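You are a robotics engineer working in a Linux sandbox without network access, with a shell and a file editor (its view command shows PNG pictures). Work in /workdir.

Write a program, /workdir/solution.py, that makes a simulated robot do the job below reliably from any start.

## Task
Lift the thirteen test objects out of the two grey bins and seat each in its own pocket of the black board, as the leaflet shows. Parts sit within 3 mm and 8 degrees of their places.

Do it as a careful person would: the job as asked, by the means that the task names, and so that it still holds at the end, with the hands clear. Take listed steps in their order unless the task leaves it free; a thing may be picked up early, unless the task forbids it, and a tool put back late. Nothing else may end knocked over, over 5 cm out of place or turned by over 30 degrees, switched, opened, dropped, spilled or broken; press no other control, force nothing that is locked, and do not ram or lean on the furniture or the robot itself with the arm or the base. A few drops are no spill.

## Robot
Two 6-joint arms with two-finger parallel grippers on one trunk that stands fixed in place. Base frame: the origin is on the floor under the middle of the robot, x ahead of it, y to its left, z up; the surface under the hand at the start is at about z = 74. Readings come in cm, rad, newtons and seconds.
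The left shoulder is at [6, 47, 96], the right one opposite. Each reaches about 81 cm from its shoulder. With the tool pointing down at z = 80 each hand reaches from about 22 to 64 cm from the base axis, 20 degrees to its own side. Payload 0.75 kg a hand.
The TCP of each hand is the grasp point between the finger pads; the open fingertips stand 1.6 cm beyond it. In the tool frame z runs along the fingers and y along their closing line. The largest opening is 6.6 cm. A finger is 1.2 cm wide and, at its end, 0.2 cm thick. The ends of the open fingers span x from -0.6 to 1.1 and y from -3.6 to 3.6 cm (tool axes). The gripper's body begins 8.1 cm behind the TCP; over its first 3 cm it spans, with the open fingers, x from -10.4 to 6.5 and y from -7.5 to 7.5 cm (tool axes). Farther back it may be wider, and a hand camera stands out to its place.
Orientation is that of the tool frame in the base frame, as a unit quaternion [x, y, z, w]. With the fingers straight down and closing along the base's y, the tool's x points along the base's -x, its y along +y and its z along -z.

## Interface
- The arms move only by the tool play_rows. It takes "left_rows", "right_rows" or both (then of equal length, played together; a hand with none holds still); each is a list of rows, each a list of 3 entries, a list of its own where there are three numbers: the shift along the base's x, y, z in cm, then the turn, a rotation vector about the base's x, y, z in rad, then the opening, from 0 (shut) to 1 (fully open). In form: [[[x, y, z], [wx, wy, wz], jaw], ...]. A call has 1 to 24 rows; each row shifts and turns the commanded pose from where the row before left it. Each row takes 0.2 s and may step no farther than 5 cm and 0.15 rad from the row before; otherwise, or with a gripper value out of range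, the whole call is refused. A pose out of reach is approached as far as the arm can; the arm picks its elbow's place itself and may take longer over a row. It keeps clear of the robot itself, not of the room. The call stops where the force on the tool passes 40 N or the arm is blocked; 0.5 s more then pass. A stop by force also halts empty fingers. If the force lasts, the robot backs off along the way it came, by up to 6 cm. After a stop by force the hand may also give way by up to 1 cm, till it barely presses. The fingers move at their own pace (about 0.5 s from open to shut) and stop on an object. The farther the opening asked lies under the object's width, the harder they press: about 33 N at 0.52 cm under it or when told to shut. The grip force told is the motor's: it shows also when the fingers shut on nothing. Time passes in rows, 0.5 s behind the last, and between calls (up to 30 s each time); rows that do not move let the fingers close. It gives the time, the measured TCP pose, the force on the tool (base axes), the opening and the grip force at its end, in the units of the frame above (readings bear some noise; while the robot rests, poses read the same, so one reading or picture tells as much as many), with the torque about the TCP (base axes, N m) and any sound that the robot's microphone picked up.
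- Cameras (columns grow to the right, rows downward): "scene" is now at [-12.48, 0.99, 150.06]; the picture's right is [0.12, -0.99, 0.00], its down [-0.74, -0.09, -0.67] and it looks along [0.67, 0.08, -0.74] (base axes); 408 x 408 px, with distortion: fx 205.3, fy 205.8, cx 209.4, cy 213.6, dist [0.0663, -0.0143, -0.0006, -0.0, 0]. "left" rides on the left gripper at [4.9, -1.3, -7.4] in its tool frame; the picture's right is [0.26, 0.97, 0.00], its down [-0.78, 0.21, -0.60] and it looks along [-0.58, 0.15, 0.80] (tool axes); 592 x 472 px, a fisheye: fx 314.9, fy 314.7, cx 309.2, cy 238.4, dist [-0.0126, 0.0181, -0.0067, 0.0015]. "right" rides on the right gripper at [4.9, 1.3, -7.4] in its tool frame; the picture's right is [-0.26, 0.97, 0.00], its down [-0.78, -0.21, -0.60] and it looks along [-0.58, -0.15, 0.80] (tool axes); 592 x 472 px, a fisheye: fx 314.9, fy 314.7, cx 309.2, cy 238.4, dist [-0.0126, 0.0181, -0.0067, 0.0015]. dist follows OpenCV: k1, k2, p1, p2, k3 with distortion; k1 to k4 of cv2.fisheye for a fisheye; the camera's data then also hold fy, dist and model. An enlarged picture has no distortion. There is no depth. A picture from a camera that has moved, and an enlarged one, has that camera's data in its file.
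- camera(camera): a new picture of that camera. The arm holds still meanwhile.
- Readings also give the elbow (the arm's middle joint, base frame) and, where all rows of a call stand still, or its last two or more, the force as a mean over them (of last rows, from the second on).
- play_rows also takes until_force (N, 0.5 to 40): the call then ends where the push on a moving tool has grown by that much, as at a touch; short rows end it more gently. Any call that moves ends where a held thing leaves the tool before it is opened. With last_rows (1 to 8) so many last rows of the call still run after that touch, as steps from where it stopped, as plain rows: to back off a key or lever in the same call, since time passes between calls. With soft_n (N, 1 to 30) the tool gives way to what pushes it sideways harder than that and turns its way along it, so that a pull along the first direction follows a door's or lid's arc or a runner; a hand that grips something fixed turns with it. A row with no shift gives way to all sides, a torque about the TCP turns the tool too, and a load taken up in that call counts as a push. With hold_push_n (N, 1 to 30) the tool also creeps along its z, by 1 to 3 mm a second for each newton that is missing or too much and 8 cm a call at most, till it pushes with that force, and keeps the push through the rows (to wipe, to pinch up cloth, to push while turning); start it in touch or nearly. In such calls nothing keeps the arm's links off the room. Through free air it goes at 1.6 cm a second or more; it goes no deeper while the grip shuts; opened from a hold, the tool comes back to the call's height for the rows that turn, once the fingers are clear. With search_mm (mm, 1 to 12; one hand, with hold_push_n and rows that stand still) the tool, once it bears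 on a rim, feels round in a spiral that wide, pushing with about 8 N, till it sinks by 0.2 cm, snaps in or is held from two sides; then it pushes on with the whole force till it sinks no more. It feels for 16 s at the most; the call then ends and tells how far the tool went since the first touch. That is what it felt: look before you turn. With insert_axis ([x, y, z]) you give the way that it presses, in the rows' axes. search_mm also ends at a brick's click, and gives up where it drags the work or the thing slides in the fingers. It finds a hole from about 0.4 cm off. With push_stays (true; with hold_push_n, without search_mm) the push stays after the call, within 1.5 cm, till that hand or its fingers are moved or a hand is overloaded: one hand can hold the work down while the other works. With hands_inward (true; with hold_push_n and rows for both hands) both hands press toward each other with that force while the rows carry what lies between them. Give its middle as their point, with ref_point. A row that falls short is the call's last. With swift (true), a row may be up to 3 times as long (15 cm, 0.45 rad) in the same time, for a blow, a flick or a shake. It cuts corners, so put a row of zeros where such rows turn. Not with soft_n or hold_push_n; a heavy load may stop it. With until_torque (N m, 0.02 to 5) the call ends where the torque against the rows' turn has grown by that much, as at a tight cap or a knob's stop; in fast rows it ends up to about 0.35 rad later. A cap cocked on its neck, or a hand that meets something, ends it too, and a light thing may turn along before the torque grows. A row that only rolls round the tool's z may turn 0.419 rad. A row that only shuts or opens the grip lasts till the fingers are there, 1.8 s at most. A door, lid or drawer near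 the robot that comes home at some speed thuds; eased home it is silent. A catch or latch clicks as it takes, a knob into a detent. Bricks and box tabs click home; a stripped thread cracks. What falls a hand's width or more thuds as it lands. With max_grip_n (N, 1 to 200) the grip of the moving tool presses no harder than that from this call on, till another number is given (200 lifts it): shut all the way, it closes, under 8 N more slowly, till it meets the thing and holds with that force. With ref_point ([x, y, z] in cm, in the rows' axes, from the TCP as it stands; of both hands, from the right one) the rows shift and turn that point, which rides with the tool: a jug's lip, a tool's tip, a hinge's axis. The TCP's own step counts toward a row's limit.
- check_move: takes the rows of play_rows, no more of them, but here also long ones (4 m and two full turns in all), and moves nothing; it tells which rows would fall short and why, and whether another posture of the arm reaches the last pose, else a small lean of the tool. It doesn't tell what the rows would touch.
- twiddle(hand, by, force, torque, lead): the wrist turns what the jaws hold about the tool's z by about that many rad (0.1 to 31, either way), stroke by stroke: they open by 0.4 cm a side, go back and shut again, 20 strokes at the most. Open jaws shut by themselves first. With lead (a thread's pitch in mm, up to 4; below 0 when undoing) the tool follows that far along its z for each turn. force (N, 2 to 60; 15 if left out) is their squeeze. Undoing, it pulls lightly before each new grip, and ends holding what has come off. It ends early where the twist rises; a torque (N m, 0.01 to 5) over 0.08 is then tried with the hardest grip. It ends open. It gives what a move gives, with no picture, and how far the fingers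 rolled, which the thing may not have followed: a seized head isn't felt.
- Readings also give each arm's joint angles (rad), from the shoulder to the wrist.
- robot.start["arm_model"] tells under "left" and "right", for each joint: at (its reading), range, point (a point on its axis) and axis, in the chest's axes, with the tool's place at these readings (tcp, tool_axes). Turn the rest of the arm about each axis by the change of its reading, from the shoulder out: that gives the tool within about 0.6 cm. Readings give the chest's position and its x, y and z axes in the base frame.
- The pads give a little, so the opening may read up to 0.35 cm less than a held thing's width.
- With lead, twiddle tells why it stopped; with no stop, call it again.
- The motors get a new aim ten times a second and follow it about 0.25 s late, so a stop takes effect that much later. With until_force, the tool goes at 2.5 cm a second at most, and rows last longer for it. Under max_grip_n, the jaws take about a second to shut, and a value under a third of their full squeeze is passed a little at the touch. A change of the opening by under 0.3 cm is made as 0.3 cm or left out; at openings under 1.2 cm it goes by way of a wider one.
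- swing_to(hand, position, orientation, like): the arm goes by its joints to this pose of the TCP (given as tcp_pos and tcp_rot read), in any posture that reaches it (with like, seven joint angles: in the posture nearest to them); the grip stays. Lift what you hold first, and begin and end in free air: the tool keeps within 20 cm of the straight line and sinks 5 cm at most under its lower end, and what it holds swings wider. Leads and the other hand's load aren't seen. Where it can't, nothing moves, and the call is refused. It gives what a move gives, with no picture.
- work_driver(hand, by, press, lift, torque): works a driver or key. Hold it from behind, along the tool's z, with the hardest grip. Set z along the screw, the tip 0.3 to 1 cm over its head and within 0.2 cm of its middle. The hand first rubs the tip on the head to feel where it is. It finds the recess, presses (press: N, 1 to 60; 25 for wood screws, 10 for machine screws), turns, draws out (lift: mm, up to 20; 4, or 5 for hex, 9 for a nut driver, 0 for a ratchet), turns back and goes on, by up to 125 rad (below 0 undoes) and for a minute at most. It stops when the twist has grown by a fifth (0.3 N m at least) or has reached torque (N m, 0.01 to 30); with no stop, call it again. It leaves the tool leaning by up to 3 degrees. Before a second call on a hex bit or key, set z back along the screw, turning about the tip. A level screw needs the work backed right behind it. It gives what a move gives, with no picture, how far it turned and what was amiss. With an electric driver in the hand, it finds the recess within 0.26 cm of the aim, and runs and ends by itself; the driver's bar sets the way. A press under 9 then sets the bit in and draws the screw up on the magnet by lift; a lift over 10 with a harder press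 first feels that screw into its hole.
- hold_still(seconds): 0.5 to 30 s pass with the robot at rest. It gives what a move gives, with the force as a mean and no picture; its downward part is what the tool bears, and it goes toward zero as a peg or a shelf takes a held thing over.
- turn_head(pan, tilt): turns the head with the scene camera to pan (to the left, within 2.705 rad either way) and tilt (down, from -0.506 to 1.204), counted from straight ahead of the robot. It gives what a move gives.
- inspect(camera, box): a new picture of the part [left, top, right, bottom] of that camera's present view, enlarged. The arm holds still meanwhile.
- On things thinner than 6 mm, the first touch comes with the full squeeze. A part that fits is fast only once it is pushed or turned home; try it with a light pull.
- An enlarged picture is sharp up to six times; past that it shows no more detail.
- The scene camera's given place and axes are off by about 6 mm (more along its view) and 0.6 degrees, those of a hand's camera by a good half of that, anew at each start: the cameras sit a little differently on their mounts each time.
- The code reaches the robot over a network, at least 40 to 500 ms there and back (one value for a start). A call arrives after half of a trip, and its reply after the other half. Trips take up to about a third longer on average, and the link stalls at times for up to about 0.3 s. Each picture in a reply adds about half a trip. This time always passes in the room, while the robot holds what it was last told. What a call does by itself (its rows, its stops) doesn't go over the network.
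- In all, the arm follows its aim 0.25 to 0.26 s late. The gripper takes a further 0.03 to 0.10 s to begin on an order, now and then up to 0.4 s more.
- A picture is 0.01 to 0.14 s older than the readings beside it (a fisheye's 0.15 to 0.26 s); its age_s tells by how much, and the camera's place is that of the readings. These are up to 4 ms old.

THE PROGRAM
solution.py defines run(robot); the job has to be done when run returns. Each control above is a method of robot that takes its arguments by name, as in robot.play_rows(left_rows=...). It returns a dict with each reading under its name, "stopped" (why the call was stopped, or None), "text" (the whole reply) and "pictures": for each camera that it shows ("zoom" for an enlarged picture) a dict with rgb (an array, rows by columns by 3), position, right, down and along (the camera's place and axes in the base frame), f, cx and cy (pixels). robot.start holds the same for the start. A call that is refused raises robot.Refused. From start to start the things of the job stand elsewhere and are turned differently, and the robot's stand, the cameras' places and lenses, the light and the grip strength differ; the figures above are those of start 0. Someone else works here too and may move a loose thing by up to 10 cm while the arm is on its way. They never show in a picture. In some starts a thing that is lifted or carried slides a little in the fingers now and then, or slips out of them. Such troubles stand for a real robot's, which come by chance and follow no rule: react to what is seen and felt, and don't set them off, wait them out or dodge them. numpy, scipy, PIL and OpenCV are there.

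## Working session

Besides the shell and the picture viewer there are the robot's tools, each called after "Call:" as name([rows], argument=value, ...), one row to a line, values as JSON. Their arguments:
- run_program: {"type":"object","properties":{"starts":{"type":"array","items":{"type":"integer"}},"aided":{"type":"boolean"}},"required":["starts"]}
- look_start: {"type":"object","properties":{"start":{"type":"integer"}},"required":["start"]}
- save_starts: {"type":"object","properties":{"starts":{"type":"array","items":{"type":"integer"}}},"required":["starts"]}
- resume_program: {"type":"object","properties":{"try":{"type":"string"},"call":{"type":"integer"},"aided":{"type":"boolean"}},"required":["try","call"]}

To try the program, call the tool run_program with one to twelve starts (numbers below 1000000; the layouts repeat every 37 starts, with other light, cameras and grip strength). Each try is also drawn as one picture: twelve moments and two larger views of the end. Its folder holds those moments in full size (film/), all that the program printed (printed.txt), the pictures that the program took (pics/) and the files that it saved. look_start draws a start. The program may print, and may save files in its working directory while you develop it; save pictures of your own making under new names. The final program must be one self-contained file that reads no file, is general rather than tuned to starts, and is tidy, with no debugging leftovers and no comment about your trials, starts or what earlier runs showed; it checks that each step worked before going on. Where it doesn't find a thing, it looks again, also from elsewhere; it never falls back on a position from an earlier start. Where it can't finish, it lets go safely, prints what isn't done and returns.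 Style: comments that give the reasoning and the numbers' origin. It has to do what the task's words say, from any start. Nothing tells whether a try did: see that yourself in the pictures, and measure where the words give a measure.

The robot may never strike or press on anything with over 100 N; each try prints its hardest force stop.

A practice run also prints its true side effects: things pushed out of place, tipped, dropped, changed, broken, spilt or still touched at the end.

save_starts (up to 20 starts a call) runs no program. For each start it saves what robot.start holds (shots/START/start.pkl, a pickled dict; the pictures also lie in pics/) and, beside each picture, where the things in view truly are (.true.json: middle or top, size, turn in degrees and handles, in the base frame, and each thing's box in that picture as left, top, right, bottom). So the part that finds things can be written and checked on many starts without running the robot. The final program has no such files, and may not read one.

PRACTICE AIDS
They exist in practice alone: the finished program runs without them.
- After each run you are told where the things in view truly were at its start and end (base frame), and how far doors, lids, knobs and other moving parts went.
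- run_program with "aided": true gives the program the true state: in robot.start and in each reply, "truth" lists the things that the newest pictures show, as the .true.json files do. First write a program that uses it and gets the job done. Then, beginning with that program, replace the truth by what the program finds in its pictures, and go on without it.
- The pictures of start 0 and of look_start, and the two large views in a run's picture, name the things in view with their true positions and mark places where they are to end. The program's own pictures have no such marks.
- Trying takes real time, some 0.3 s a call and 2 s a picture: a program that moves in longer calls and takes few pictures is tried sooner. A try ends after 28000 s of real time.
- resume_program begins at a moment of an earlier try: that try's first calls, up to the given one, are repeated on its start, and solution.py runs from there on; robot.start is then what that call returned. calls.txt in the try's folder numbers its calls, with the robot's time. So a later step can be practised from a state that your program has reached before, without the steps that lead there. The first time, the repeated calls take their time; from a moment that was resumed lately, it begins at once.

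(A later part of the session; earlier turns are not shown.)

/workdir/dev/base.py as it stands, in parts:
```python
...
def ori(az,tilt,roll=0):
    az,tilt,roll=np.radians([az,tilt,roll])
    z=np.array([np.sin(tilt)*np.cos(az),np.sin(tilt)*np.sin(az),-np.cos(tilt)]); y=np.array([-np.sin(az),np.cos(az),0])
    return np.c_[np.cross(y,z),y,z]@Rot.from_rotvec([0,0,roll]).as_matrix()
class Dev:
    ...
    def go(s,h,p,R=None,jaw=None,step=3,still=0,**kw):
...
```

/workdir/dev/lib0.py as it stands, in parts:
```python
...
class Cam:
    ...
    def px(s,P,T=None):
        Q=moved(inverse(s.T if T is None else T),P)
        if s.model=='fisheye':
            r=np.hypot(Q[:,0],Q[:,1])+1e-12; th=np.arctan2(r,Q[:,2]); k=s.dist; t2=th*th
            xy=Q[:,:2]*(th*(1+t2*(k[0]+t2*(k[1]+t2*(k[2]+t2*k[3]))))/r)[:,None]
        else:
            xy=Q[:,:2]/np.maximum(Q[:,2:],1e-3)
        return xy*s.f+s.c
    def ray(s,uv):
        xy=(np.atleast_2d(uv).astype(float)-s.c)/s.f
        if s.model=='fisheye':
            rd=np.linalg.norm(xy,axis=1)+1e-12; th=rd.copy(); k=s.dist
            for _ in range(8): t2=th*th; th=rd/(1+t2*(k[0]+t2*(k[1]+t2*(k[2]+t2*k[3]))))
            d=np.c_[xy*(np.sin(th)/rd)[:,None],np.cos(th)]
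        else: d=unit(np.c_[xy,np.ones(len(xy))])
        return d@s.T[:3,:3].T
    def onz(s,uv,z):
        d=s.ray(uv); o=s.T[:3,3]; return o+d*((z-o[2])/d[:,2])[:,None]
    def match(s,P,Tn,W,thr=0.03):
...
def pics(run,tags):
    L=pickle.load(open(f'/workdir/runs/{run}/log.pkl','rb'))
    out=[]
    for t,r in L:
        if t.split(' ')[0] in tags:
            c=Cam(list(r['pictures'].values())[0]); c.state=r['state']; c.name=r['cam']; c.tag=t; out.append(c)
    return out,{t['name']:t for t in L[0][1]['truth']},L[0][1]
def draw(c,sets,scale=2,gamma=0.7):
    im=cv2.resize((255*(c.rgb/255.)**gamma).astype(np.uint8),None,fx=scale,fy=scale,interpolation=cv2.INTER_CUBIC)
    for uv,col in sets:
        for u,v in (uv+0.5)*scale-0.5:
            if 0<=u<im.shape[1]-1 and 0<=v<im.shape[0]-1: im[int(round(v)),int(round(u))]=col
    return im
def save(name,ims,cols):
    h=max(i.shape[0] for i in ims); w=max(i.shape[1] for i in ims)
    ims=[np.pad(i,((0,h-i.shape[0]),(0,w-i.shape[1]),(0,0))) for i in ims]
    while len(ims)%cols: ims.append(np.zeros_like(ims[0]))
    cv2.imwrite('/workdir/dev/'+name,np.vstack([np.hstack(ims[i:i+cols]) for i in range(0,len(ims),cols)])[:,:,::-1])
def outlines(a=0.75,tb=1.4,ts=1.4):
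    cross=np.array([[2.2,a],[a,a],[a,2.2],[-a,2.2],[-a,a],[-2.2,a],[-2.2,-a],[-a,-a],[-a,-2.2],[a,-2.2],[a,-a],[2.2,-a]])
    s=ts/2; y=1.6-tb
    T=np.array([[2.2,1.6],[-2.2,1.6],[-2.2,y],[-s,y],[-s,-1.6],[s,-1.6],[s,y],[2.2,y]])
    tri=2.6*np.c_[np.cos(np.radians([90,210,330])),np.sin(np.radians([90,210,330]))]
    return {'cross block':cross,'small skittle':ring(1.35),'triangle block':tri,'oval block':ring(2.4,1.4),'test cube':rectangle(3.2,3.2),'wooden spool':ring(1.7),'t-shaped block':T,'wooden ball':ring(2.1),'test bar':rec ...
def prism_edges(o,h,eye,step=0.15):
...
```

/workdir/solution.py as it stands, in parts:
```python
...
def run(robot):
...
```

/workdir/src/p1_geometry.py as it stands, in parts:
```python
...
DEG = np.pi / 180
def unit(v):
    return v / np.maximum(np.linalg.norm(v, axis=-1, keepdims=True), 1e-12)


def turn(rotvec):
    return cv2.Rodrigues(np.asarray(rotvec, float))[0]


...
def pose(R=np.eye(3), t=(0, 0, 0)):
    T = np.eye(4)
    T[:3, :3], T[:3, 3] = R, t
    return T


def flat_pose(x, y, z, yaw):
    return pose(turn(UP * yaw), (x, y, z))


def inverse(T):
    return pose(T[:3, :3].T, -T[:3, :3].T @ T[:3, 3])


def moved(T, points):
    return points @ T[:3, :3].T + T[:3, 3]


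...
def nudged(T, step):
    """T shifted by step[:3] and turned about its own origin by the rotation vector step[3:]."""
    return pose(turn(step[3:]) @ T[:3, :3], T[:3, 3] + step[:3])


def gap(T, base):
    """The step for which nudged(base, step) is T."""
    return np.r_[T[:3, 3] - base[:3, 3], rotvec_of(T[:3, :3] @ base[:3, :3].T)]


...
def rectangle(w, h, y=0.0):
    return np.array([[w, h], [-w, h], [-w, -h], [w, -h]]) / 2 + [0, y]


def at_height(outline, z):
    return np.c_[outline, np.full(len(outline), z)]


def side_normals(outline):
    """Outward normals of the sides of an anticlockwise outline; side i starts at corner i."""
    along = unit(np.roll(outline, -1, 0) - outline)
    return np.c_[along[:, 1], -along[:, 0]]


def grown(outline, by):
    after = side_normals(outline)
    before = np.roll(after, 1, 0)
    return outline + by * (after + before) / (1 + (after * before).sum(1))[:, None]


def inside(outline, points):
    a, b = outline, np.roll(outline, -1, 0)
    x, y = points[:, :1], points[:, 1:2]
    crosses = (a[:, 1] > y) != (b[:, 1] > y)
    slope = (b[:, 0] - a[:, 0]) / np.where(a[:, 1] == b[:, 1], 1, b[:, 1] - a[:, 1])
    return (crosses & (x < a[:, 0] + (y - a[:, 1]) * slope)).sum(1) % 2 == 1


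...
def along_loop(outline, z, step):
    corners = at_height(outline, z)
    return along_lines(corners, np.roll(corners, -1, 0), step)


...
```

View /workdir/dev/a.png

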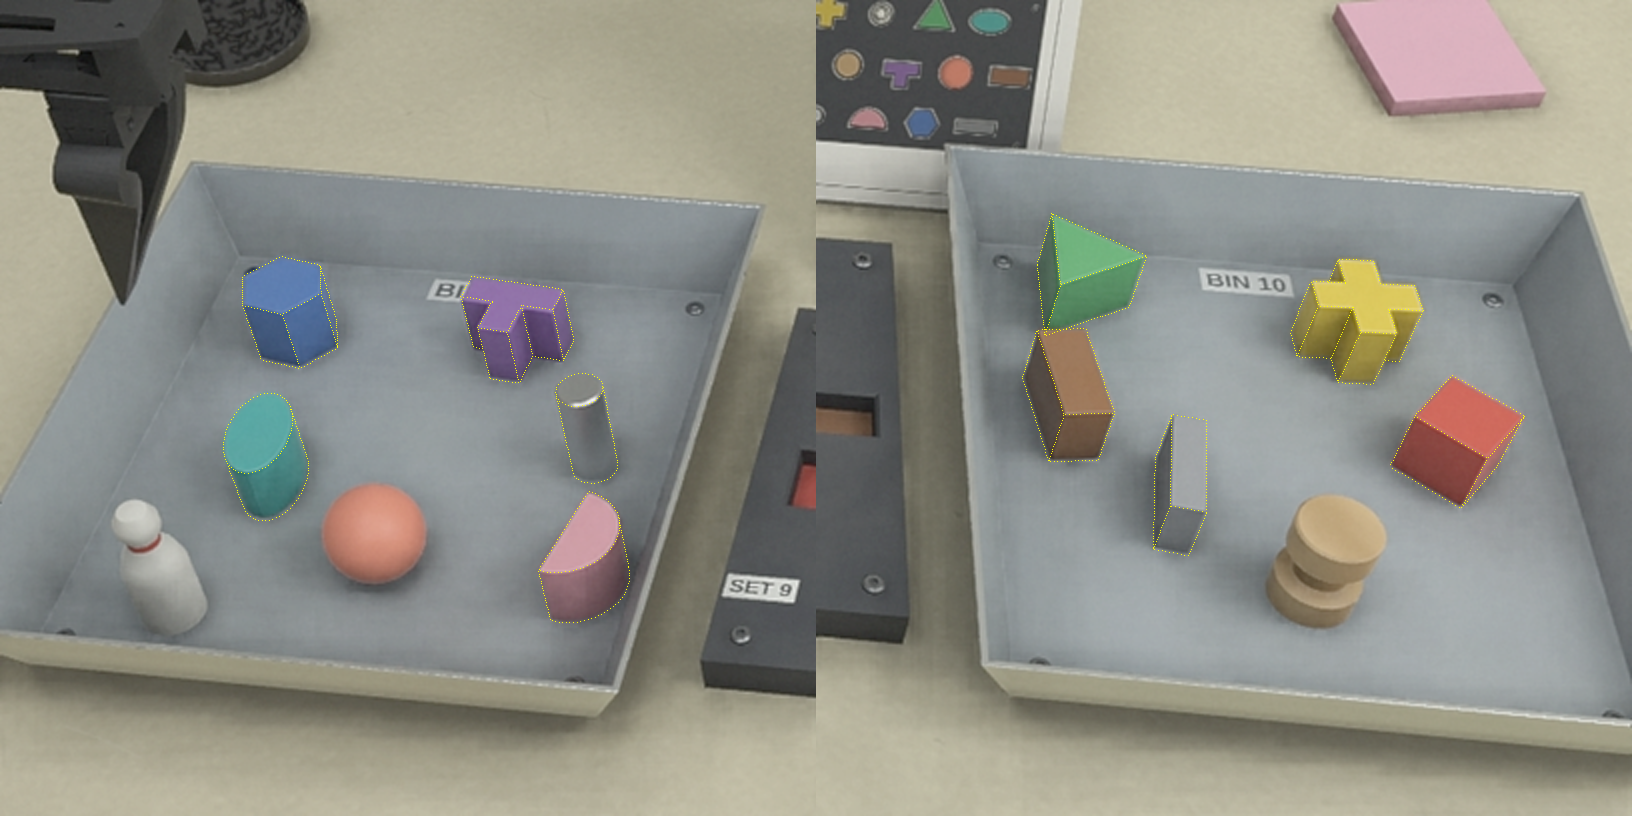

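View /workdir/dev/b.png

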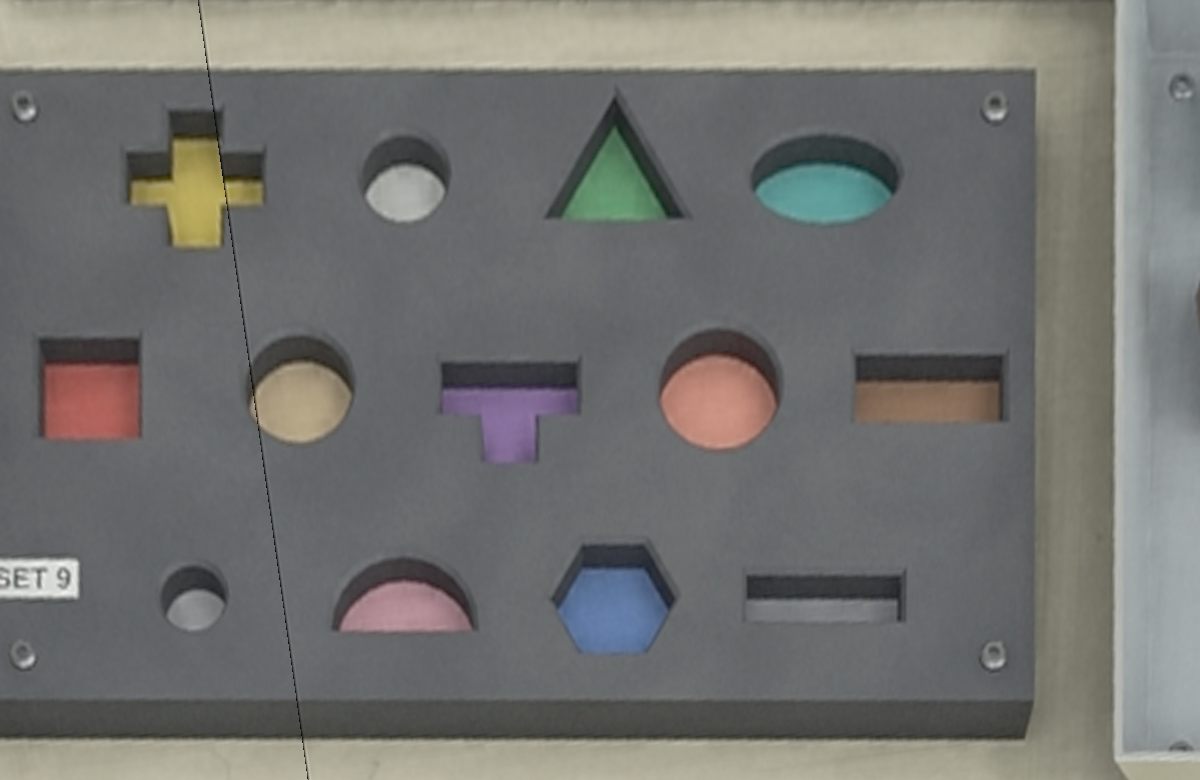

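```bash
cd /workdir/dev; cat > m2.py <<'EOF'
from lib0 import *
cs,TR,st=pics('004_start0',['scene','board','boardz'])
Ts=pickle.load(open('scene0.pkl','rb'))
sc=cs[:2]; hand=cs[4:]
for c in sc: c.T=Ts
rows=[['cross block','small skittle','triangle block','oval block'],['test cube','wooden spool','t-shaped block','wooden ball','test bar'],['steel cylinder','half-round block','hexagon block','rubber slab']]
POS={n:np.array([7*(i-(len(r)-1)/2),7*(1-j)]) for j,r in enumerate(rows) for i,n in enumerate(r)}
names=list(POS)
par0=dict(ztop=75.6,cw=0.15,ch=0.15,depth=1.0,W=35,H=21,a=0.75,tb=1.5,ts=1.5,bx=55.2,by=5.0,yaw=-90.)
for n in names: par0['c_'+n]=0.07; par0['x_'+n]=0; par0['y_'+n]=0; par0['d_'+n]=0
par0['c_wooden ball']=-0.15; par0['y_triangle block']=0.0
keys=list(par0); 
def geo(p):
    O=outlines(p['a'],p['tb'],p['ts']); loops=[]
    for n in names:
        o=grown(O[n],p['c_'+n])+POS[n]+[p['x_'+n],p['y_'+n]]
        loops+= [at_height(grown(o,p['cw']),0),at_height(o,-p['ch']),at_height(o,-p['depth']-p['d_'+n])]
    loops+=[at_height(rectangle(p['W'],p['H']),0),at_height(rectangle(p['W'],p['H']),74-p['ztop'])]
    return loops,flat_pose(p['bx'],p['by'],p['ztop'],p['yaw']*DEG)
def samples(p,eye,outer):
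    loops,B=geo(p); e=moved(inverse(B),eye[None])[0]; off=np.cumsum([0]+[len(l) for l in loops]); I=[];J=[];S=[];K=[]
    for k,l in enumerate(loops):
        P,T,line=along_loop(l[:,:2],l[0,2],0.25); nrm=side_normals(l[:,:2])[line]; far=((e-P)[:,:2]*nrm).sum(1)<0
        ok=np.ones(len(P),bool)
        if k<39:
            g=k//3*3
            for m in range(g,k):
                s=(loops[m][0,2]-P[:,2])/(e[2]-P[:,2]); ok&=inside(loops[m][:,:2],P+(e-P)*s[:,None])
            if k%3==0: ok&=outer|(~far&(((e-P)[:,:2]*nrm).sum(1)>1.2*e[2]))
        if k==40: ok&=~far
        if k==39: ok&=far
        nx=(line+1)%len(l); s=np.linalg.norm(P-l[line],axis=1)/np.linalg.norm(l[nx]-l[line],axis=1)
        I.append(off[k]+line[ok]);J.append(off[k]+nx[ok]);S.append(s[ok]);K.append(np.full(ok.sum(),k))
    return map(np.concatenate,(I,J,S,K))
def pts(p):
    loops,B=geo(p); return moved(B,np.vstack(loops))
def fingermask(c,full):
    m=np.zeros((472,592),np.uint8)
    if full.name=='right': polys=[[(205,185),(225,215),(195,472),(0,472),(0,285),(45,280)],[(395,138),(592,160),(592,472),(500,472),(395,180)]]
    else: polys=[[(218,143),(218,185),(115,430),(0,472),(0,165)],[(405,190),(540,275),(592,275),(592,472),(420,472),(390,225)]]
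    for q in polys: cv2.fillPoly(m,[np.int32(q)],1)
    return m
groups=[]
for c in hand:
    if c.tag=='board': groups.append([c])
    else: groups[-1].append(c)
p=dict(par0)
def observe(g,p,W,outer=False):
    V=pts(p); I,J,S,K=samples(p,g[0].T[:3,3],outer); P=V[I]+(V[J]-V[I])*S[:,None]; Tn=unit(V[J]-V[I]); obs=[]
    vis=np.ones(len(P),bool)
    if g[0].name!='scene':
        uv=np.clip(g[0].px(P).round().astype(int),0,[591,471]); vis=fingermask(g[0],g[0])[uv[:,1],uv[:,0]]==0
        vis&=(P-g[0].T[:3,3])@g[0].T[:3,2]>2
    for c in g:
        w=W if c.model=='fisheye' or c.name=='scene' else int(W*1.5)
        m,n,ok=c.match(P,Tn,w); ok&=vis; obs.append((c,I[ok],J[ok],S[ok],m[ok],n[ok],K[ok]))
    return obs
def resid(obs,V,T): return np.concatenate([((c.px(V[I]+(V[J]-V[I])*S[:,None],T)-m)*n).sum(1) for c,I,J,S,m,n,K in obs])
V=pts(p)
for g in groups:
    best=None
    for w in itertools.product((-4,0,4),(-4,0,4)):
        x=np.r_[0,0,0,g[0].T0[:3,:3]@np.r_[w,0]*DEG]
        for W in (24,16,10,6,4,3):
            g[0].T=nudged(g[0].T0,x); obs=observe(g[:1],p,W)
            r=least_squares(lambda x:np.r_[resid(obs,V,nudged(g[0].T0,x)),x[:3]/0.3*W/3,x[3:]/0.05],x,loss='cauchy',f_scale=W/4,max_nfev=8); x=r.x
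        s=(np.abs(r.fun)<0.7).sum()
        if best is None or s>best[0]: best=(s,x,len(r.fun))
    for c in g: c.T=nudged(g[0].T0,best[1])
    print(g[0].name,best[0],best[2],best[1][:3].round(2),(best[1][3:]/DEG).round(2))
free=[k for k in keys]
sig=np.array([0.02 if k[:2] in('x_','y_','d_') else 1.0 for k in free])
for it,W in enumerate((4,3,3,3)):
    OB=[observe(g,p,W) for g in groups]; OS=observe(sc,p,W)
    Tg=[g[0].T for g in groups]
    def f(x):
        q=dict(p); q.update(zip(free,x[:len(free)])); V=pts(q)
        return np.r_[resid(OS,V,Ts),np.concatenate([resid(o,V,nudged(T,x[len(free)+6*i:][:6])) for i,(o,T) in enumerate(zip(OB,Tg))]),(x[:len(free)]-[par0[k] for k in free])/sig*0.3]
    r=least_squares(f,np.r_[[p[k] for k in free],np.zeros(6*len(groups))],loss='cauchy',f_scale=0.7,max_nfev=6,x_scale='jac')
    p.update(zip(free,r.x))
    for i,g in enumerate(groups):
        for c in g: c.T=nudged(Tg[i],r.x[len(free)+6*i:][:6])
    print(np.median(np.abs(r.fun)),{k:round(p[k],3) for k in keys[:12]})
for n in names: print(n,[round(float(p[k+'_'+n]),3) for k in 'cxyd'])
for g in groups:
    e=gap(g[0].T,g[0].T0); print(g[0].name,g[0].T0[:3,3],e[:3].round(2),(e[3:]/DEG).round(2),g[0].state[g[0].name+'_joint angles'])
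pickle.dump((p,[(g[0].name,g[0].T,g[0].T0,g[0].state) for g in groups]),open('board0.pkl','wb'))
ims=[]
for g in (groups[2],groups[5]):
    c=g[1]; V=pts(p); I,J,S,K=samples(p,c.T[:3,3],True); ims.append(draw(c,[(c.px(V[I]+(V[J]-V[I])*S[:,None]),(255,255,0))],scale=1.4,gamma=0.6))
save('a.png',ims,2)
EOF
time python3 m2.py | sed 's/np.float64//g'
```

```text
right 724 889 [ 0.24  0.13 -0.02] [-1.37 -0.45  1.18]
right 715 1012 [0.18 0.04 0.08] [-1.4  -0.46  0.81]
right 531 773 [0.25 0.11 0.08] [-1.37 -0.16  1.05]
right 375 535 [0.13 0.16 0.02] [-1.54 -0.42  0.69]
right 568 852 [0.1  0.08 0.06] [-1.26 -0.28  1.15]
right 393 553 [0.33 0.1  0.07] [-1.58 -0.67  0.59]
right 710 978 [0.15 0.12 0.13] [-1.15 -0.21  1.33]
right 707 877 [ 0.16  0.09 -0.02] [-1.53 -0.75  0.52]
left 742 1058 [-0.05 -0.12 -0.15] [ 0.19 -2.08 -0.16]
left 525 830 [-0.   -0.05 -0.09] [ 0.16 -1.84 -0.27]
left 375 597 [-0.03 -0.16 -0.07] [ 0.23 -1.86 -0.21]
left 470 697 [-0.01 -0.09 -0.13] [ 0.14 -1.82  0.07]
left 520 839 [-0.17 -0.22 -0.16] [-0.14 -1.99 -1.08]
left 518 818 [ 0.06 -0.09 -0.08] [ 0.65 -1.57  0.37]
left 847 1125 [ 0.02 -0.26 -0.24] [ 0.18 -2.22  0.24]
0.41965753649390736 {'ztop': (75.605), 'cw': (0.132), 'ch': (0.136), 'depth': (1.072), 'W': (35.0), 'H': (21.012), 'a': (0.77), 'tb': (1.491), 'ts': (1.528), 'bx': (55.203), 'by': (5.004), 'yaw': (-89.997)}
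0.35579036873328207 {'ztop': (75.606), 'cw': (0.132), 'ch': (0.136), 'depth': (1.07), 'W': (35.0), 'H': (21.014), 'a': (0.772), 'tb': (1.489), 'ts': (1.531), 'bx': (55.203), 'by': (5.004), 'yaw': (-89.997)}
0.28818550216778677 {'ztop': (75.807), 'cw': (0.126), 'ch': (0.122), 'depth': (1.151), 'W': (35.074), 'H': (21.03), 'a': (0.806), 'tb': (1.467), 'ts': (1.587), 'bx': (55.01), 'by': (5.069), 'yaw': (-90.042)}
0.2585753471506157 {'ztop': (75.807), 'cw': (0.126), 'ch': (0.122), 'depth': (1.152), 'W': (35.073), 'H': (21.03), 'a': (0.806), 'tb': (1.463), 'ts': (1.59), 'bx': (55.01), 'by': (5.069), 'yaw': (-90.043)}
cross block [0.073, -0.017, 0.001, -0.022]
small skittle [0.075, -0.006, -0.0, -0.003]
triangle block [0.078, 0.008, -0.001, 0.003]
oval block [0.055, 0.018, -0.014, 0.102]
test cube [0.079, -0.013, -0.016, -0.024]
wooden spool [0.07, -0.012, -0.006, -0.027]
t-shaped block [0.08, 0.001, 0.001, -0.043]
wooden ball [-0.102, 0.009, -0.007, -0.003]
test bar [0.092, 0.025, -0.028, -0.007]
steel cylinder [0.07, -0.013, -0.015, -0.015]
half-round block [0.112, 0.006, 0.057, -0.041]
hexagon block [0.078, 0.009, -0.015, 0.001]
rubber slab [0.075, 0.016, -0.01, -0.014]
right [ 38.82 -16.57  94.91] [-0.02  0.13  0.32] [-1.38 -0.32  1.13] [0.71, 0.396, 0.0, 1.623, 0.077, 0.703, -0.126]
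right [43.65 -7.54 94.73] [0.01 0.1  0.33] [-1.45 -0.28  0.74] [0.778, 0.728, 0.0, 1.054, 0.028, 0.937, -0.024]
right [ 47.66 -10.54  88.96] [0.   0.18 0.31] [-1.47 -0.11  0.87] [0.688, 0.834, 0.0, 1.051, 0.08, 0.84, -0.141]
right [50.12 -8.52 87.44] [0.04 0.18 0.31] [-1.53  0.05  0.71] [0.698, 0.883, 0.0, 1.021, -0.129, 0.653, 0.244]
right [46.73 -4.71 87.33] [-0.11  0.16  0.28] [-1.36 -0.26  1.08] [0.763, 0.922, 0.0, 0.949, 0.276, 0.717, -0.449]
right [42.11 -5.04 87.27] [0.15 0.18 0.34] [-1.62 -0.42  0.47] [0.855, 0.831, 0.0, 1.117, -0.396, 0.956, 1.037]
right [ 46.5  -13.18  89.34] [-0.04  0.12  0.31] [-1.06 -0.2   1.28] [0.677, 0.812, 0.0, 1.08, 0.332, 1.079, -1.025]
right [ 40.84  -9.66 102.12] [0.07 0.07 0.33] [-1.49 -0.39  0.47] [0.77, 0.724, 0.0, 0.829, 0.0, 1.506, 0.25]
left [43.62 16.22 94.83] [-0.2  -0.13  0.18] [ 0.39 -1.78 -0.15] [0.656, 0.553, 0.0, 1.354, 0.065, 0.901, -0.154]
left [48.39 16.57 88.09] [-0.19 -0.04  0.19] [ 0.38 -1.68 -0.27] [0.592, 0.731, 0.0, 1.276, 0.131, 0.723, -0.272]
left [52.42 12.65 86.69] [-0.22 -0.11  0.21] [ 0.34 -1.7  -0.24] [0.607, 0.873, 0.0, 1.066, 0.106, 0.613, -0.162]
left [46.57  8.34 86.57] [-0.21 -0.06  0.14] [ 0.33 -1.71  0.05] [0.724, 0.871, 0.0, 1.066, 0.251, 0.749, -0.464]
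left [42.34  7.05 87.38] [-0.35 -0.17  0.14] [-0.11 -1.7  -1.14] [0.831, 0.778, 0.0, 1.21, -0.412, 0.915, 1.038]
left [48.58 17.2  88.99] [-0.13  0.01  0.14] [ 0.68 -1.58  0.24] [0.595, 0.78, 0.0, 1.152, 0.353, 1.054, -1.127]
left [ 42.61  11.7  101.7 ] [-0.16 -0.25  0.02] [ 0.28 -2.07  0.17] [0.726, 0.719, 0.0, 0.848, -0.014, 1.491, 0.202]
real	0m41.339s
user	0m43.922s
sys	0m0.662s
```

```bash
cd /workdir/dev; python3 - <<'EOF'
s=open('m2.py').read()
s=s.replace("par0=dict(ztop=75.6,cw=0.15,ch=0.15,depth=1.0,W=35,H=21,a=0.75,tb=1.5,ts=1.5,bx=55.2,by=5.0,yaw=-90.)","par0=dict(ztop=75.8,cw=0.12,ch=0.12,depth=1.18,W=35,H=21,a=0.8,tb=1.5,ts=1.6,bx=55.0,by=5.05,yaw=-90.,fu=0,fv=0,ff=0,k1=0)")
s=s.replace("q=dict(p); q.update(zip(free,x[:len(free)])); V=pts(q)","""q=dict(p); q.update(zip(free,x[:len(free)])); V=pts(q)
        for g in groups: g[0].c=np.array([309.2+q['fu'],238.4+q['fv']]); g[0].f=np.array([314.9,314.7])+q['ff']; g[0].dist=np.array([-0.0126+q['k1']*0.01,0.0181,-0.0067,0.0015])""")
s=s.replace("(4,3,3,3)","(4,3,3,3,2,2)").replace("max_nfev=6","max_nfev=15").replace("keys[:12]","keys[:16]").replace("(-4,0,4),(-4,0,4)","(-2,2),(-2,2)")
s=s.replace("    print(g[0].name,best[0]","    0 and print(g[0].name,best[0]").replace("; print(g[0].name,g[0].T0[:3,3],e","; 0 and print(g[0].name,g[0].T0[:3,3],e")
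open('m2.py','w').write(s)
EOF
time python3 m2.py | sed 's/np.float64//g' | tail -15
```

```text
0.14120807567082172 {'ztop': (75.798), 'cw': (0.161), 'ch': (0.153), 'depth': (1.163), 'W': (35.012), 'H': (20.973), 'a': (0.802), 'tb': (1.43), 'ts': (1.598), 'bx': (55.04), 'by': (5.051), 'yaw': (-90.056), 'fu': (-0.446), 'fv': (-0.417), 'ff': (-0.347), 'k1': (0.043)}
0.14080583681218578 {'ztop': (75.798), 'cw': (0.16), 'ch': (0.152), 'depth': (1.162), 'W': (35.012), 'H': (20.974), 'a': (0.802), 'tb': (1.436), 'ts': (1.598), 'bx': (55.04), 'by': (5.051), 'yaw': (-90.056), 'fu': (-0.442), 'fv': (-0.418), 'ff': (-0.342), 'k1': (0.038)}
cross block [0.077, 0.007, 0.006, -0.01]
small skittle [0.074, 0.015, -0.001, -0.003]
triangle block [0.075, 0.016, -0.001, 0.004]
oval block [0.055, 0.012, -0.005, -0.001]
test cube [0.082, 0.007, -0.001, -0.008]
wooden spool [0.073, 0.007, 0.001, 0.003]
t-shaped block [0.079, 0.011, -0.009, -0.012]
wooden ball [-0.108, 0.009, 0.001, 0.006]
test bar [0.075, 0.005, 0.002, 0.003]
steel cylinder [0.071, 0.005, 0.006, -0.005]
half-round block [0.123, 0.008, 0.085, 0.017]
hexagon block [0.073, 0.01, 0.006, 0.008]
rubber slab [0.071, 0.007, 0.012, -0.0]
real	1m8.402s
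user	1m22.507s
sys	0m1.115s
```

View /workdir/dev/a.png

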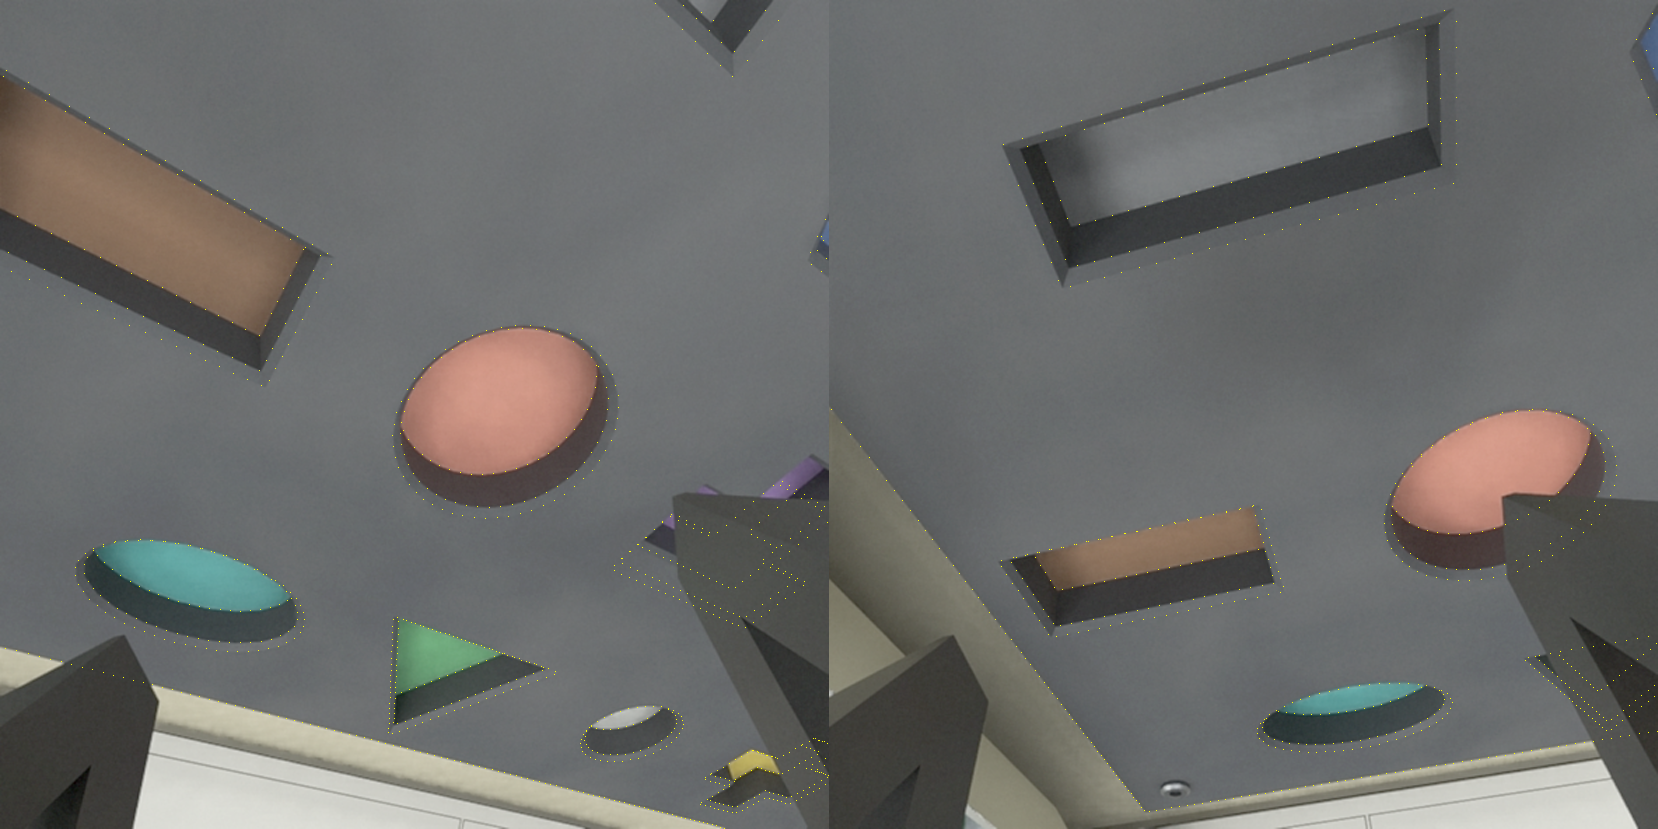

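```bash
cd /workdir
cd dev; sed -i "s/par0\['y_triangle block'\]=0.0/par0['y_half-round block']=0.174/; s/tb=1.5,ts=1.6/tb=1.6,ts=1.6/; s/cw=0.12,ch=0.12/cw=0.15,ch=0.15/; s/fu=0,fv=0/fu=-0.45,fv=-0.45/; s/(4,3,3,3,2,2)/(4,3,2)/" m2.py
sed -i "s/for g in (groups\[2\],groups\[5\]):/for g in (groups[8],groups[12]):/" m2.py
python3 m2.py | sed 's/np.float64//g' | tail -14 | grep -E "ztop|half|t-sh|oval"
cat > m3.py <<'EOF'
from lib0 import *
cs,TR,st=pics('005_start0',['bin','obj'])
sc,_,_=pics('004_start0',['scene']); sc=sc[2:]
Ts=pickle.load(open('scene0.pkl','rb'))
for c in sc: c.T=Ts
for c in cs:
    if c.model=='fisheye': c.c=c.c-0.5
groups=[]
for c in cs:
    if c.tag=='bin': groups.append([c])
    else: groups[-1].append(c)
O=outlines(0.8,1.6,1.6)
names=[n for n in O if n not in('small skittle','wooden spool','wooden ball')]
PO={n:flat_pose(*TR[n]['centre'],TR[n]['yaw']*DEG) for n in names}
PO['triangle block']=PO['triangle block']@flat_pose(0,-0.65,0,0)
def fingermask(full):
    m=np.zeros((472,592),np.uint8)
    if full.name=='right': polys=[[(205,185),(225,215),(195,472),(0,472),(0,285),(45,280)],[(395,138),(592,160),(592,472),(500,472),(395,180)]]
    else: polys=[[(218,143),(218,185),(115,430),(0,472),(0,165)],[(405,190),(540,275),(592,275),(592,472),(420,472),(390,225)]]
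    for q in polys: cv2.fillPoly(m,[np.int32(q)],1)
    return m
for g in groups:
    c0=g[0]; x=np.r_[0,0,0.2,(np.array([0.3,-1.8,0]) if c0.name=='left' else np.array([-1.4,-0.3,1]))*DEG]
    for W in (12,8,6,4,3,2):
        T=nudged(c0.T0,x); obs=[]
        for c in g: c.T=T
        for n in names:
            if np.linalg.norm(PO[n][:3,3]-T[:3,3])>42: continue
            P,Tn=prism_edges(O[n],TR[n]['size'][2],moved(inverse(PO[n]),T[None,:3,3])[0]); P=moved(PO[n],P); Tn=Tn@PO[n][:3,:3].T
            uv=np.clip(c0.px(P).round().astype(int),0,[591,471]); vis=fingermask(c0)[uv[:,1],uv[:,0]]==0
            m,nn,ok=c0.match(P,Tn,W); ok&=vis; obs.append((c0,P[ok],m[ok],nn[ok]))
        r=least_squares(lambda x:np.r_[np.concatenate([((c.px(P,nudged(c0.T0,x))-m)*nn).sum(1) for c,P,m,nn in obs]),x[:3]/0.3,x[3:]/0.05],x,loss='cauchy',f_scale=W/4); x=r.x
    for c in g: c.T=nudged(c0.T0,x)
    print(c0.name,x[:3].round(2),(x[3:]/DEG).round(2),np.median(np.abs(r.fun)).round(2))
pickle.dump((groups,sc),open('bins0.pkl','wb'))
# side elevations of the turned parts, 60 px/cm
ims=[]
for n in ('small skittle','wooden spool','steel cylinder'):
    C=np.array(TR[n]['centre'])
    for c in [sc[0 if C[1]>0 else 1]]:
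        print(n,c.px(C[None]))
for i,(c,z) in enumerate([(sc[0],74.4),(sc[1],74.4)]): pass
def tri(obs):
    A=np.zeros((3,3));b=np.zeros(3)
    for c,uv in obs:
        d=c.ray(uv)[0]; M=np.eye(3)-np.outer(d,d); A+=M; b+=M@c.T[:3,3]
    return np.linalg.solve(A,b)
for z in (78.4,79,79.4):
    print(z,'R rim',sc[1].onz(np.array([[947-816,145],[1583-816,191],[981-816,663]])/2,z)[:,:2].round(2).tolist(),'L rim',sc[0].onz(np.array([[191,162],[765,207],[617,690]])/2,z)[:,:2].round(2).tolist())
print('floor',sc[0].onz(np.array([[240,255],[716,295]])/2,74.4).round(2),sc[1].onz(np.array([[976-816,241],[1511-816,283]])/2,74.4).round(2))
print('foot',sc[0].onz(np.array([[598,716]])/2,74).round(2),sc[1].onz(np.array([[1010-816,695]])/2,74).round(2))
EOF
python3 m3.py
```

```text
0.13717519944836504 {'ztop': (75.791), 'cw': (0.159), 'ch': (0.151), 'depth': (1.16), 'W': (35.018), 'H': (20.981), 'a': (0.801), 'tb': (1.59), 'ts': (1.604), 'bx': (55.044), 'by': (5.051), 'yaw': (-90.052), 'fu': (-0.441), 'fv': (-0.418), 'ff': (-0.335), 'k1': (0.002)}
oval block [0.055, 0.013, -0.004, -0.0]
t-shaped block [0.076, 0.01, -0.015, -0.009]
half-round block [0.069, 0.011, 0.147, 0.004]
left [0.08 0.13 0.09] [ 0.45 -1.43  0.3 ] 0.38
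left [-0.27 -0.01  0.14] [ 0.53 -1.7  -0.6 ] 0.38
left [-0.04  0.65  0.28] [-1.04 -0.88 -0.96] 0.41
right [0.64 0.27 0.53] [-1.97  1.32  0.37] 0.26
right [0.2  0.19 0.37] [-1.62  0.4   0.89] 0.31
right [0.3  0.22 0.43] [-1.76  0.96  0.81] 0.32
small skittle [[ 76.36055391 280.86196951]]
wooden spool [[253.76725058 280.56904219]]
steel cylinder [[293.22500728 213.98947781]]
78.4 R rim [[69.44, -14.69], [69.58, -42.59], [40.68, -14.49]] L rim [[69.43, 52.37], [69.32, 24.55], [40.72, 24.66]]
79 R rim [[68.75, -14.55], [68.89, -42.22], [40.23, -14.35]] L rim [[68.74, 51.95], [68.63, 24.36], [40.27, 24.47]]
79.4 R rim [[68.3, -14.45], [68.44, -41.97], [39.94, -14.26]] L rim [[68.29, 51.66], [68.18, 24.23], [39.98, 24.35]]
floor [[67.51 50.31 74.4 ]
 [67.34 26.88 74.4 ]] [[ 67.52 -16.62  74.4 ]
 [ 67.53 -40.45  74.4 ]]
foot [[42.6  26.51 74.  ]] [[ 42.54 -16.54  74.  ]]
```

```bash
cd /workdir
cd dev; cat > k1.py <<'EOF'
from lib0 import *
np.set_printoptions(linewidth=200,suppress=True,precision=3)
def geom(m):
    P=np.array(m['point']); print(np.linalg.norm(P[3]-P[1]),np.linalg.norm(P[5]-P[3]),np.linalg.norm(np.array(m['tcp'])-P[5]))
def fk(q,side,L=(30.594,30.0,19.97),off=0.1974):
    s=1 if side=='right' else -1
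    R=turn([0,0,s*q[0]]); p=np.array([6,-47*s,96.])
    R=R@turn([0,q[1],0]); p=p+R@[5.955,0,30.0]
    R=R@turn([0,q[2]-np.pi/2,0]); p=p+R@[30,0,0]
    R=R@turn([s*q[3],0,0])@turn([0,q[4],0])@turn([s*q[5],0,0]); p=p+R@[19.97,0,0]
    return pose(R@np.array([[0,0,1],[0,1,0],[-1,0,0]]),p)
if __name__=='__main__':
  for run in('004_start0','005_start0'):
    L=pickle.load(open(f'/workdir/runs/{run}/log.pkl','rb'))
    geom(L[0][1]['arm_model']['left'])
    prev={}
    for t,r in L:
        if t=='hold' or t=='move':
            if t=='move': h,p,R=r['cmd']
            q=np.delete(r[h+'_joint angles'],2); T=pose(Rotation.from_quat(r[h+'_tcp_rot']).as_matrix(),r[h+'_tcp_pos'])
            e=gap(T,fk(q,h))
            qc=least_squares(lambda x:gap(fk(x,h),pose(R,p))*[1,1,1,20,20,20],q).x
            dq=q-prev.get(h,q); prev[h]=q
            if run[2]=='4': print(h[0],'fk',e[:3].round(2),'| cmd-q',((qc-q)*1000).round().astype(int),'dq',(dq*1000).round().astype(int))
EOF
python3 k1.py
```

```text
30.586176616242835 30.00396807090689 19.972526129661215
l fk [-0.01 -0.01 -0.03] | cmd-q [ -3 -11  16  -2  -7  -7] dq [0 0 0 0 0 0]
r fk [-0.04  0.01  0.01] | cmd-q [  1 -11  11 -12   1  -2] dq [0 0 0 0 0 0]
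r fk [0.03 0.   0.01] | cmd-q [ 11   5   1 -34 -28  34] dq [ 352  429 -120   65 -721 -487]
r fk [0.03 0.01 0.05] | cmd-q [ 11   0   8 -34 -26  34] dq [ 0  5 -7  0 -2  0]
r fk [ 0.01 -0.    0.  ] | cmd-q [ 11   0  10 -34 -26  34] dq [ 0  0 -2  0  0  0]
r fk [-0.03 -0.03 -0.08] | cmd-q [ 10   3   8 -33 -24  33] dq [ 0  0 -2  0  0 -1]
r fk [-0.02 -0.01 -0.06] | cmd-q [  8   5   5 -32 -23  31] dq [0 0 0 0 0 0]
r fk [-0.    0.01 -0.03] | cmd-q [  7   5   1 -33 -21  33] dq [ 0  2  0  2  0 -4]
r fk [-0.01  0.   -0.01] | cmd-q [  5   4   2 -32 -20  31] dq [ 0  3 -5  0  0  0]
r fk [ 0.    0.01 -0.  ] | cmd-q [  8   0  10 -34 -23  35] dq [0 0 0 0 0 0]
r fk [0.03 0.04 0.02] | cmd-q [ 11  -5  15 -36 -25  39] dq [ 0  0  2  0 -1  0]
r fk [ 0.04 -0.06 -0.02] | cmd-q [ 10  -9  17 -37 -22  38] dq [ 4  0  5  0 -6  5]
r fk [ 0.07 -0.    0.  ] | cmd-q [ 10 -13  17 -37 -24  36] dq [ 3  0  7 -2 -1  6]
r fk [-0.07  0.01 -0.05] | cmd-q [ 10 -11  18 -35 -23  35] dq [ 0  0  2 -2 -6  1]
r fk [-0.01  0.05  0.02] | cmd-q [ 10  -8  14 -35 -24  34] dq [ 0  0  7  0 -5  0]
r fk [-0.01  0.05  0.05] | cmd-q [ 10  -5  11 -35 -24  34] dq [ 0  0  5  0 -5  0]
r fk [-0.05  0.04  0.02] | cmd-q [ 10  -1   9 -34 -21  34] dq [ 0  0  5  0 -9  0]
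r fk [-0.06  0.02 -0.05] | cmd-q [ 10  -4   6 -35 -15  34] dq [ 0 -1  0  0  0  0]
r fk [-0.04  0.03 -0.02] | cmd-q [ 10  -7   4 -35 -19  34] dq [0 0 0 0 9 0]
r fk [-0.08  0.04 -0.03] | cmd-q [ 10 -10   1 -35 -16  35] dq [0 0 0 0 3 0]
r fk [ 0.03 -0.    0.02] | cmd-q [  8 -12  -2 -35 -18  35] dq [2 0 0 0 7 0]
r fk [-0.04  0.02  0.06] | cmd-q [  7   2  -3 -28 -13  24] dq [  59  328 -595  -47  248   95]
r fk [0.04 0.04 0.  ] | cmd-q [  7   4   6 -27 -27  23] dq [ -90  106   -3   52  -97 -117]
r fk [-0.04  0.04 -0.01] | cmd-q [ 13  14 -19 -50  -6  54] dq [  10   49  -30 -209 -187  385]
r fk [ 0.06 -0.04 -0.01] | cmd-q [  7   0   5 -27 -29  26] dq [  65   39  -72  405   64 -693]
r fk [ 0.02 -0.   -0.  ] | cmd-q [  1 -11 -26  -1  16   2] dq [  92  -91  168 -672  239 1486]
r fk [-0.01 -0.01 -0.04] | cmd-q [  6  -6  15 -19 -42   4] dq [ -178   -19   -37   728   123 -2062]
r fk [-0.03 -0.02 -0.  ] | cmd-q [ 11  -8  20 -22 -14   8] dq [  93  -88 -251 -332  427 1275]
r fk [ 0.02 -0.05 -0.06] | cmd-q [  1 -16  19 -10  -4   5] dq [-283 -679  890   10 -127  233]
l fk [-0.   -0.03 -0.09] | cmd-q [  0   7 -21  -9   2  -2] dq [ 438  637 -445   63 -528 -376]
l fk [-0.04 -0.02  0.01] | cmd-q [  2   2 -20  -9   3   7] dq [ -64  178  -78   66 -178 -118]
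l fk [ 0.01 -0.    0.02] | cmd-q [  3   9 -34 -19   7  20] dq [  15  142 -210  -25 -110  110]
l fk [-0.02 -0.02  0.03] | cmd-q [  1 -19  -9 -16  -4   8] dq [ 117   -2    0  145  136 -302]
l fk [ 0.05  0.02 -0.04] | cmd-q [  0 -14 -11   7   1   0] dq [ 107  -93  144 -663  166 1502]
l fk [-0.03 -0.03  0.02] | cmd-q [  6  -5   1 -19 -18  11] dq [ -236     2   -58   765   139 -2165]
l fk [0.01 0.03 0.  ] | cmd-q [ 3  2 -7 -4  4  4] dq [ 131  -61 -304 -367  437 1329]
l fk [-0.   -0.02  0.05] | cmd-q [ -9 -22  17   3   1  -9] dq [-229 -668  873   11 -117  295]
l fk [-0.05 -0.02 -0.05] | cmd-q [ -8 -18  14   2   1  -6] dq [-1 -4  3  1  0 -3]
l fk [ 0.02 -0.02 -0.  ] | cmd-q [ -8 -18  12   2  -2  -6] dq [0 0 2 0 3 0]
l fk [ 0.03  0.01 -0.  ] | cmd-q [ -8 -13   5   2   3  -6] dq [ 0 -5  7  0 -5  0]
l fk [-0.01  0.   -0.  ] | cmd-q [ -8 -13   5   5   3  -8] dq [ 0  0  0 -3  0  2]
30.586176616242835 30.00396807090689 19.972526129661215
```

```bash
cd /workdir
cat > solution.py <<'EOF'
import sys,time; sys.path.insert(0,'/workdir/dev')
from base import *
from lib0 import *
from k1 import fk
def run(robot):
    d=Dev(robot); out=[]
    try:
        d.go('left',[52,18,90],ori(-35,25)); d.go('right',[52,-18,90],ori(35,25))
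        H=('left','right'); qc={}
        for h in H:
            qc[h]=least_squares(lambda x:gap(fk(x,h),pose(d.cmd[h][1],d.cmd[h][0]))*[1,1,1,20,20,20],np.delete(d.last[h+'_joint angles'],2)).x
        def step(dq,still=0):
            rows={}
            for h in H:
                g=gap(fk(qc[h]+dq,h),fk(qc[h],h)); qc[h]=qc[h]+dq
                rows[h+'_rows']=[[list(g[:3]),list(g[3:]),1]]+[[[0,0,0],[0,0,0],1]]*still
            r=robot.play_rows(**rows); out.append(({h:qc[h].copy() for h in H},r))
        sg=np.array([1,1,-1,1,1,1.])*np.array([0.5,1,1.5,1,1,1])
        for n,s in((8,1),(16,-1),(16,1)):
            for k in range(n): step(sg*s*0.004)
        for k in range(6): step(sg*0)
        step(sg*-0.05)
        for k in range(6): step(sg*0)
        step(sg*0.02)
        for k in range(4): step(sg*0)
        step(sg*0.02)
        for k in range(4): step(sg*0,5)
    finally:
        pickle.dump(out,open('fr.pkl','wb'))
EOF
```

```text
(no output)
```

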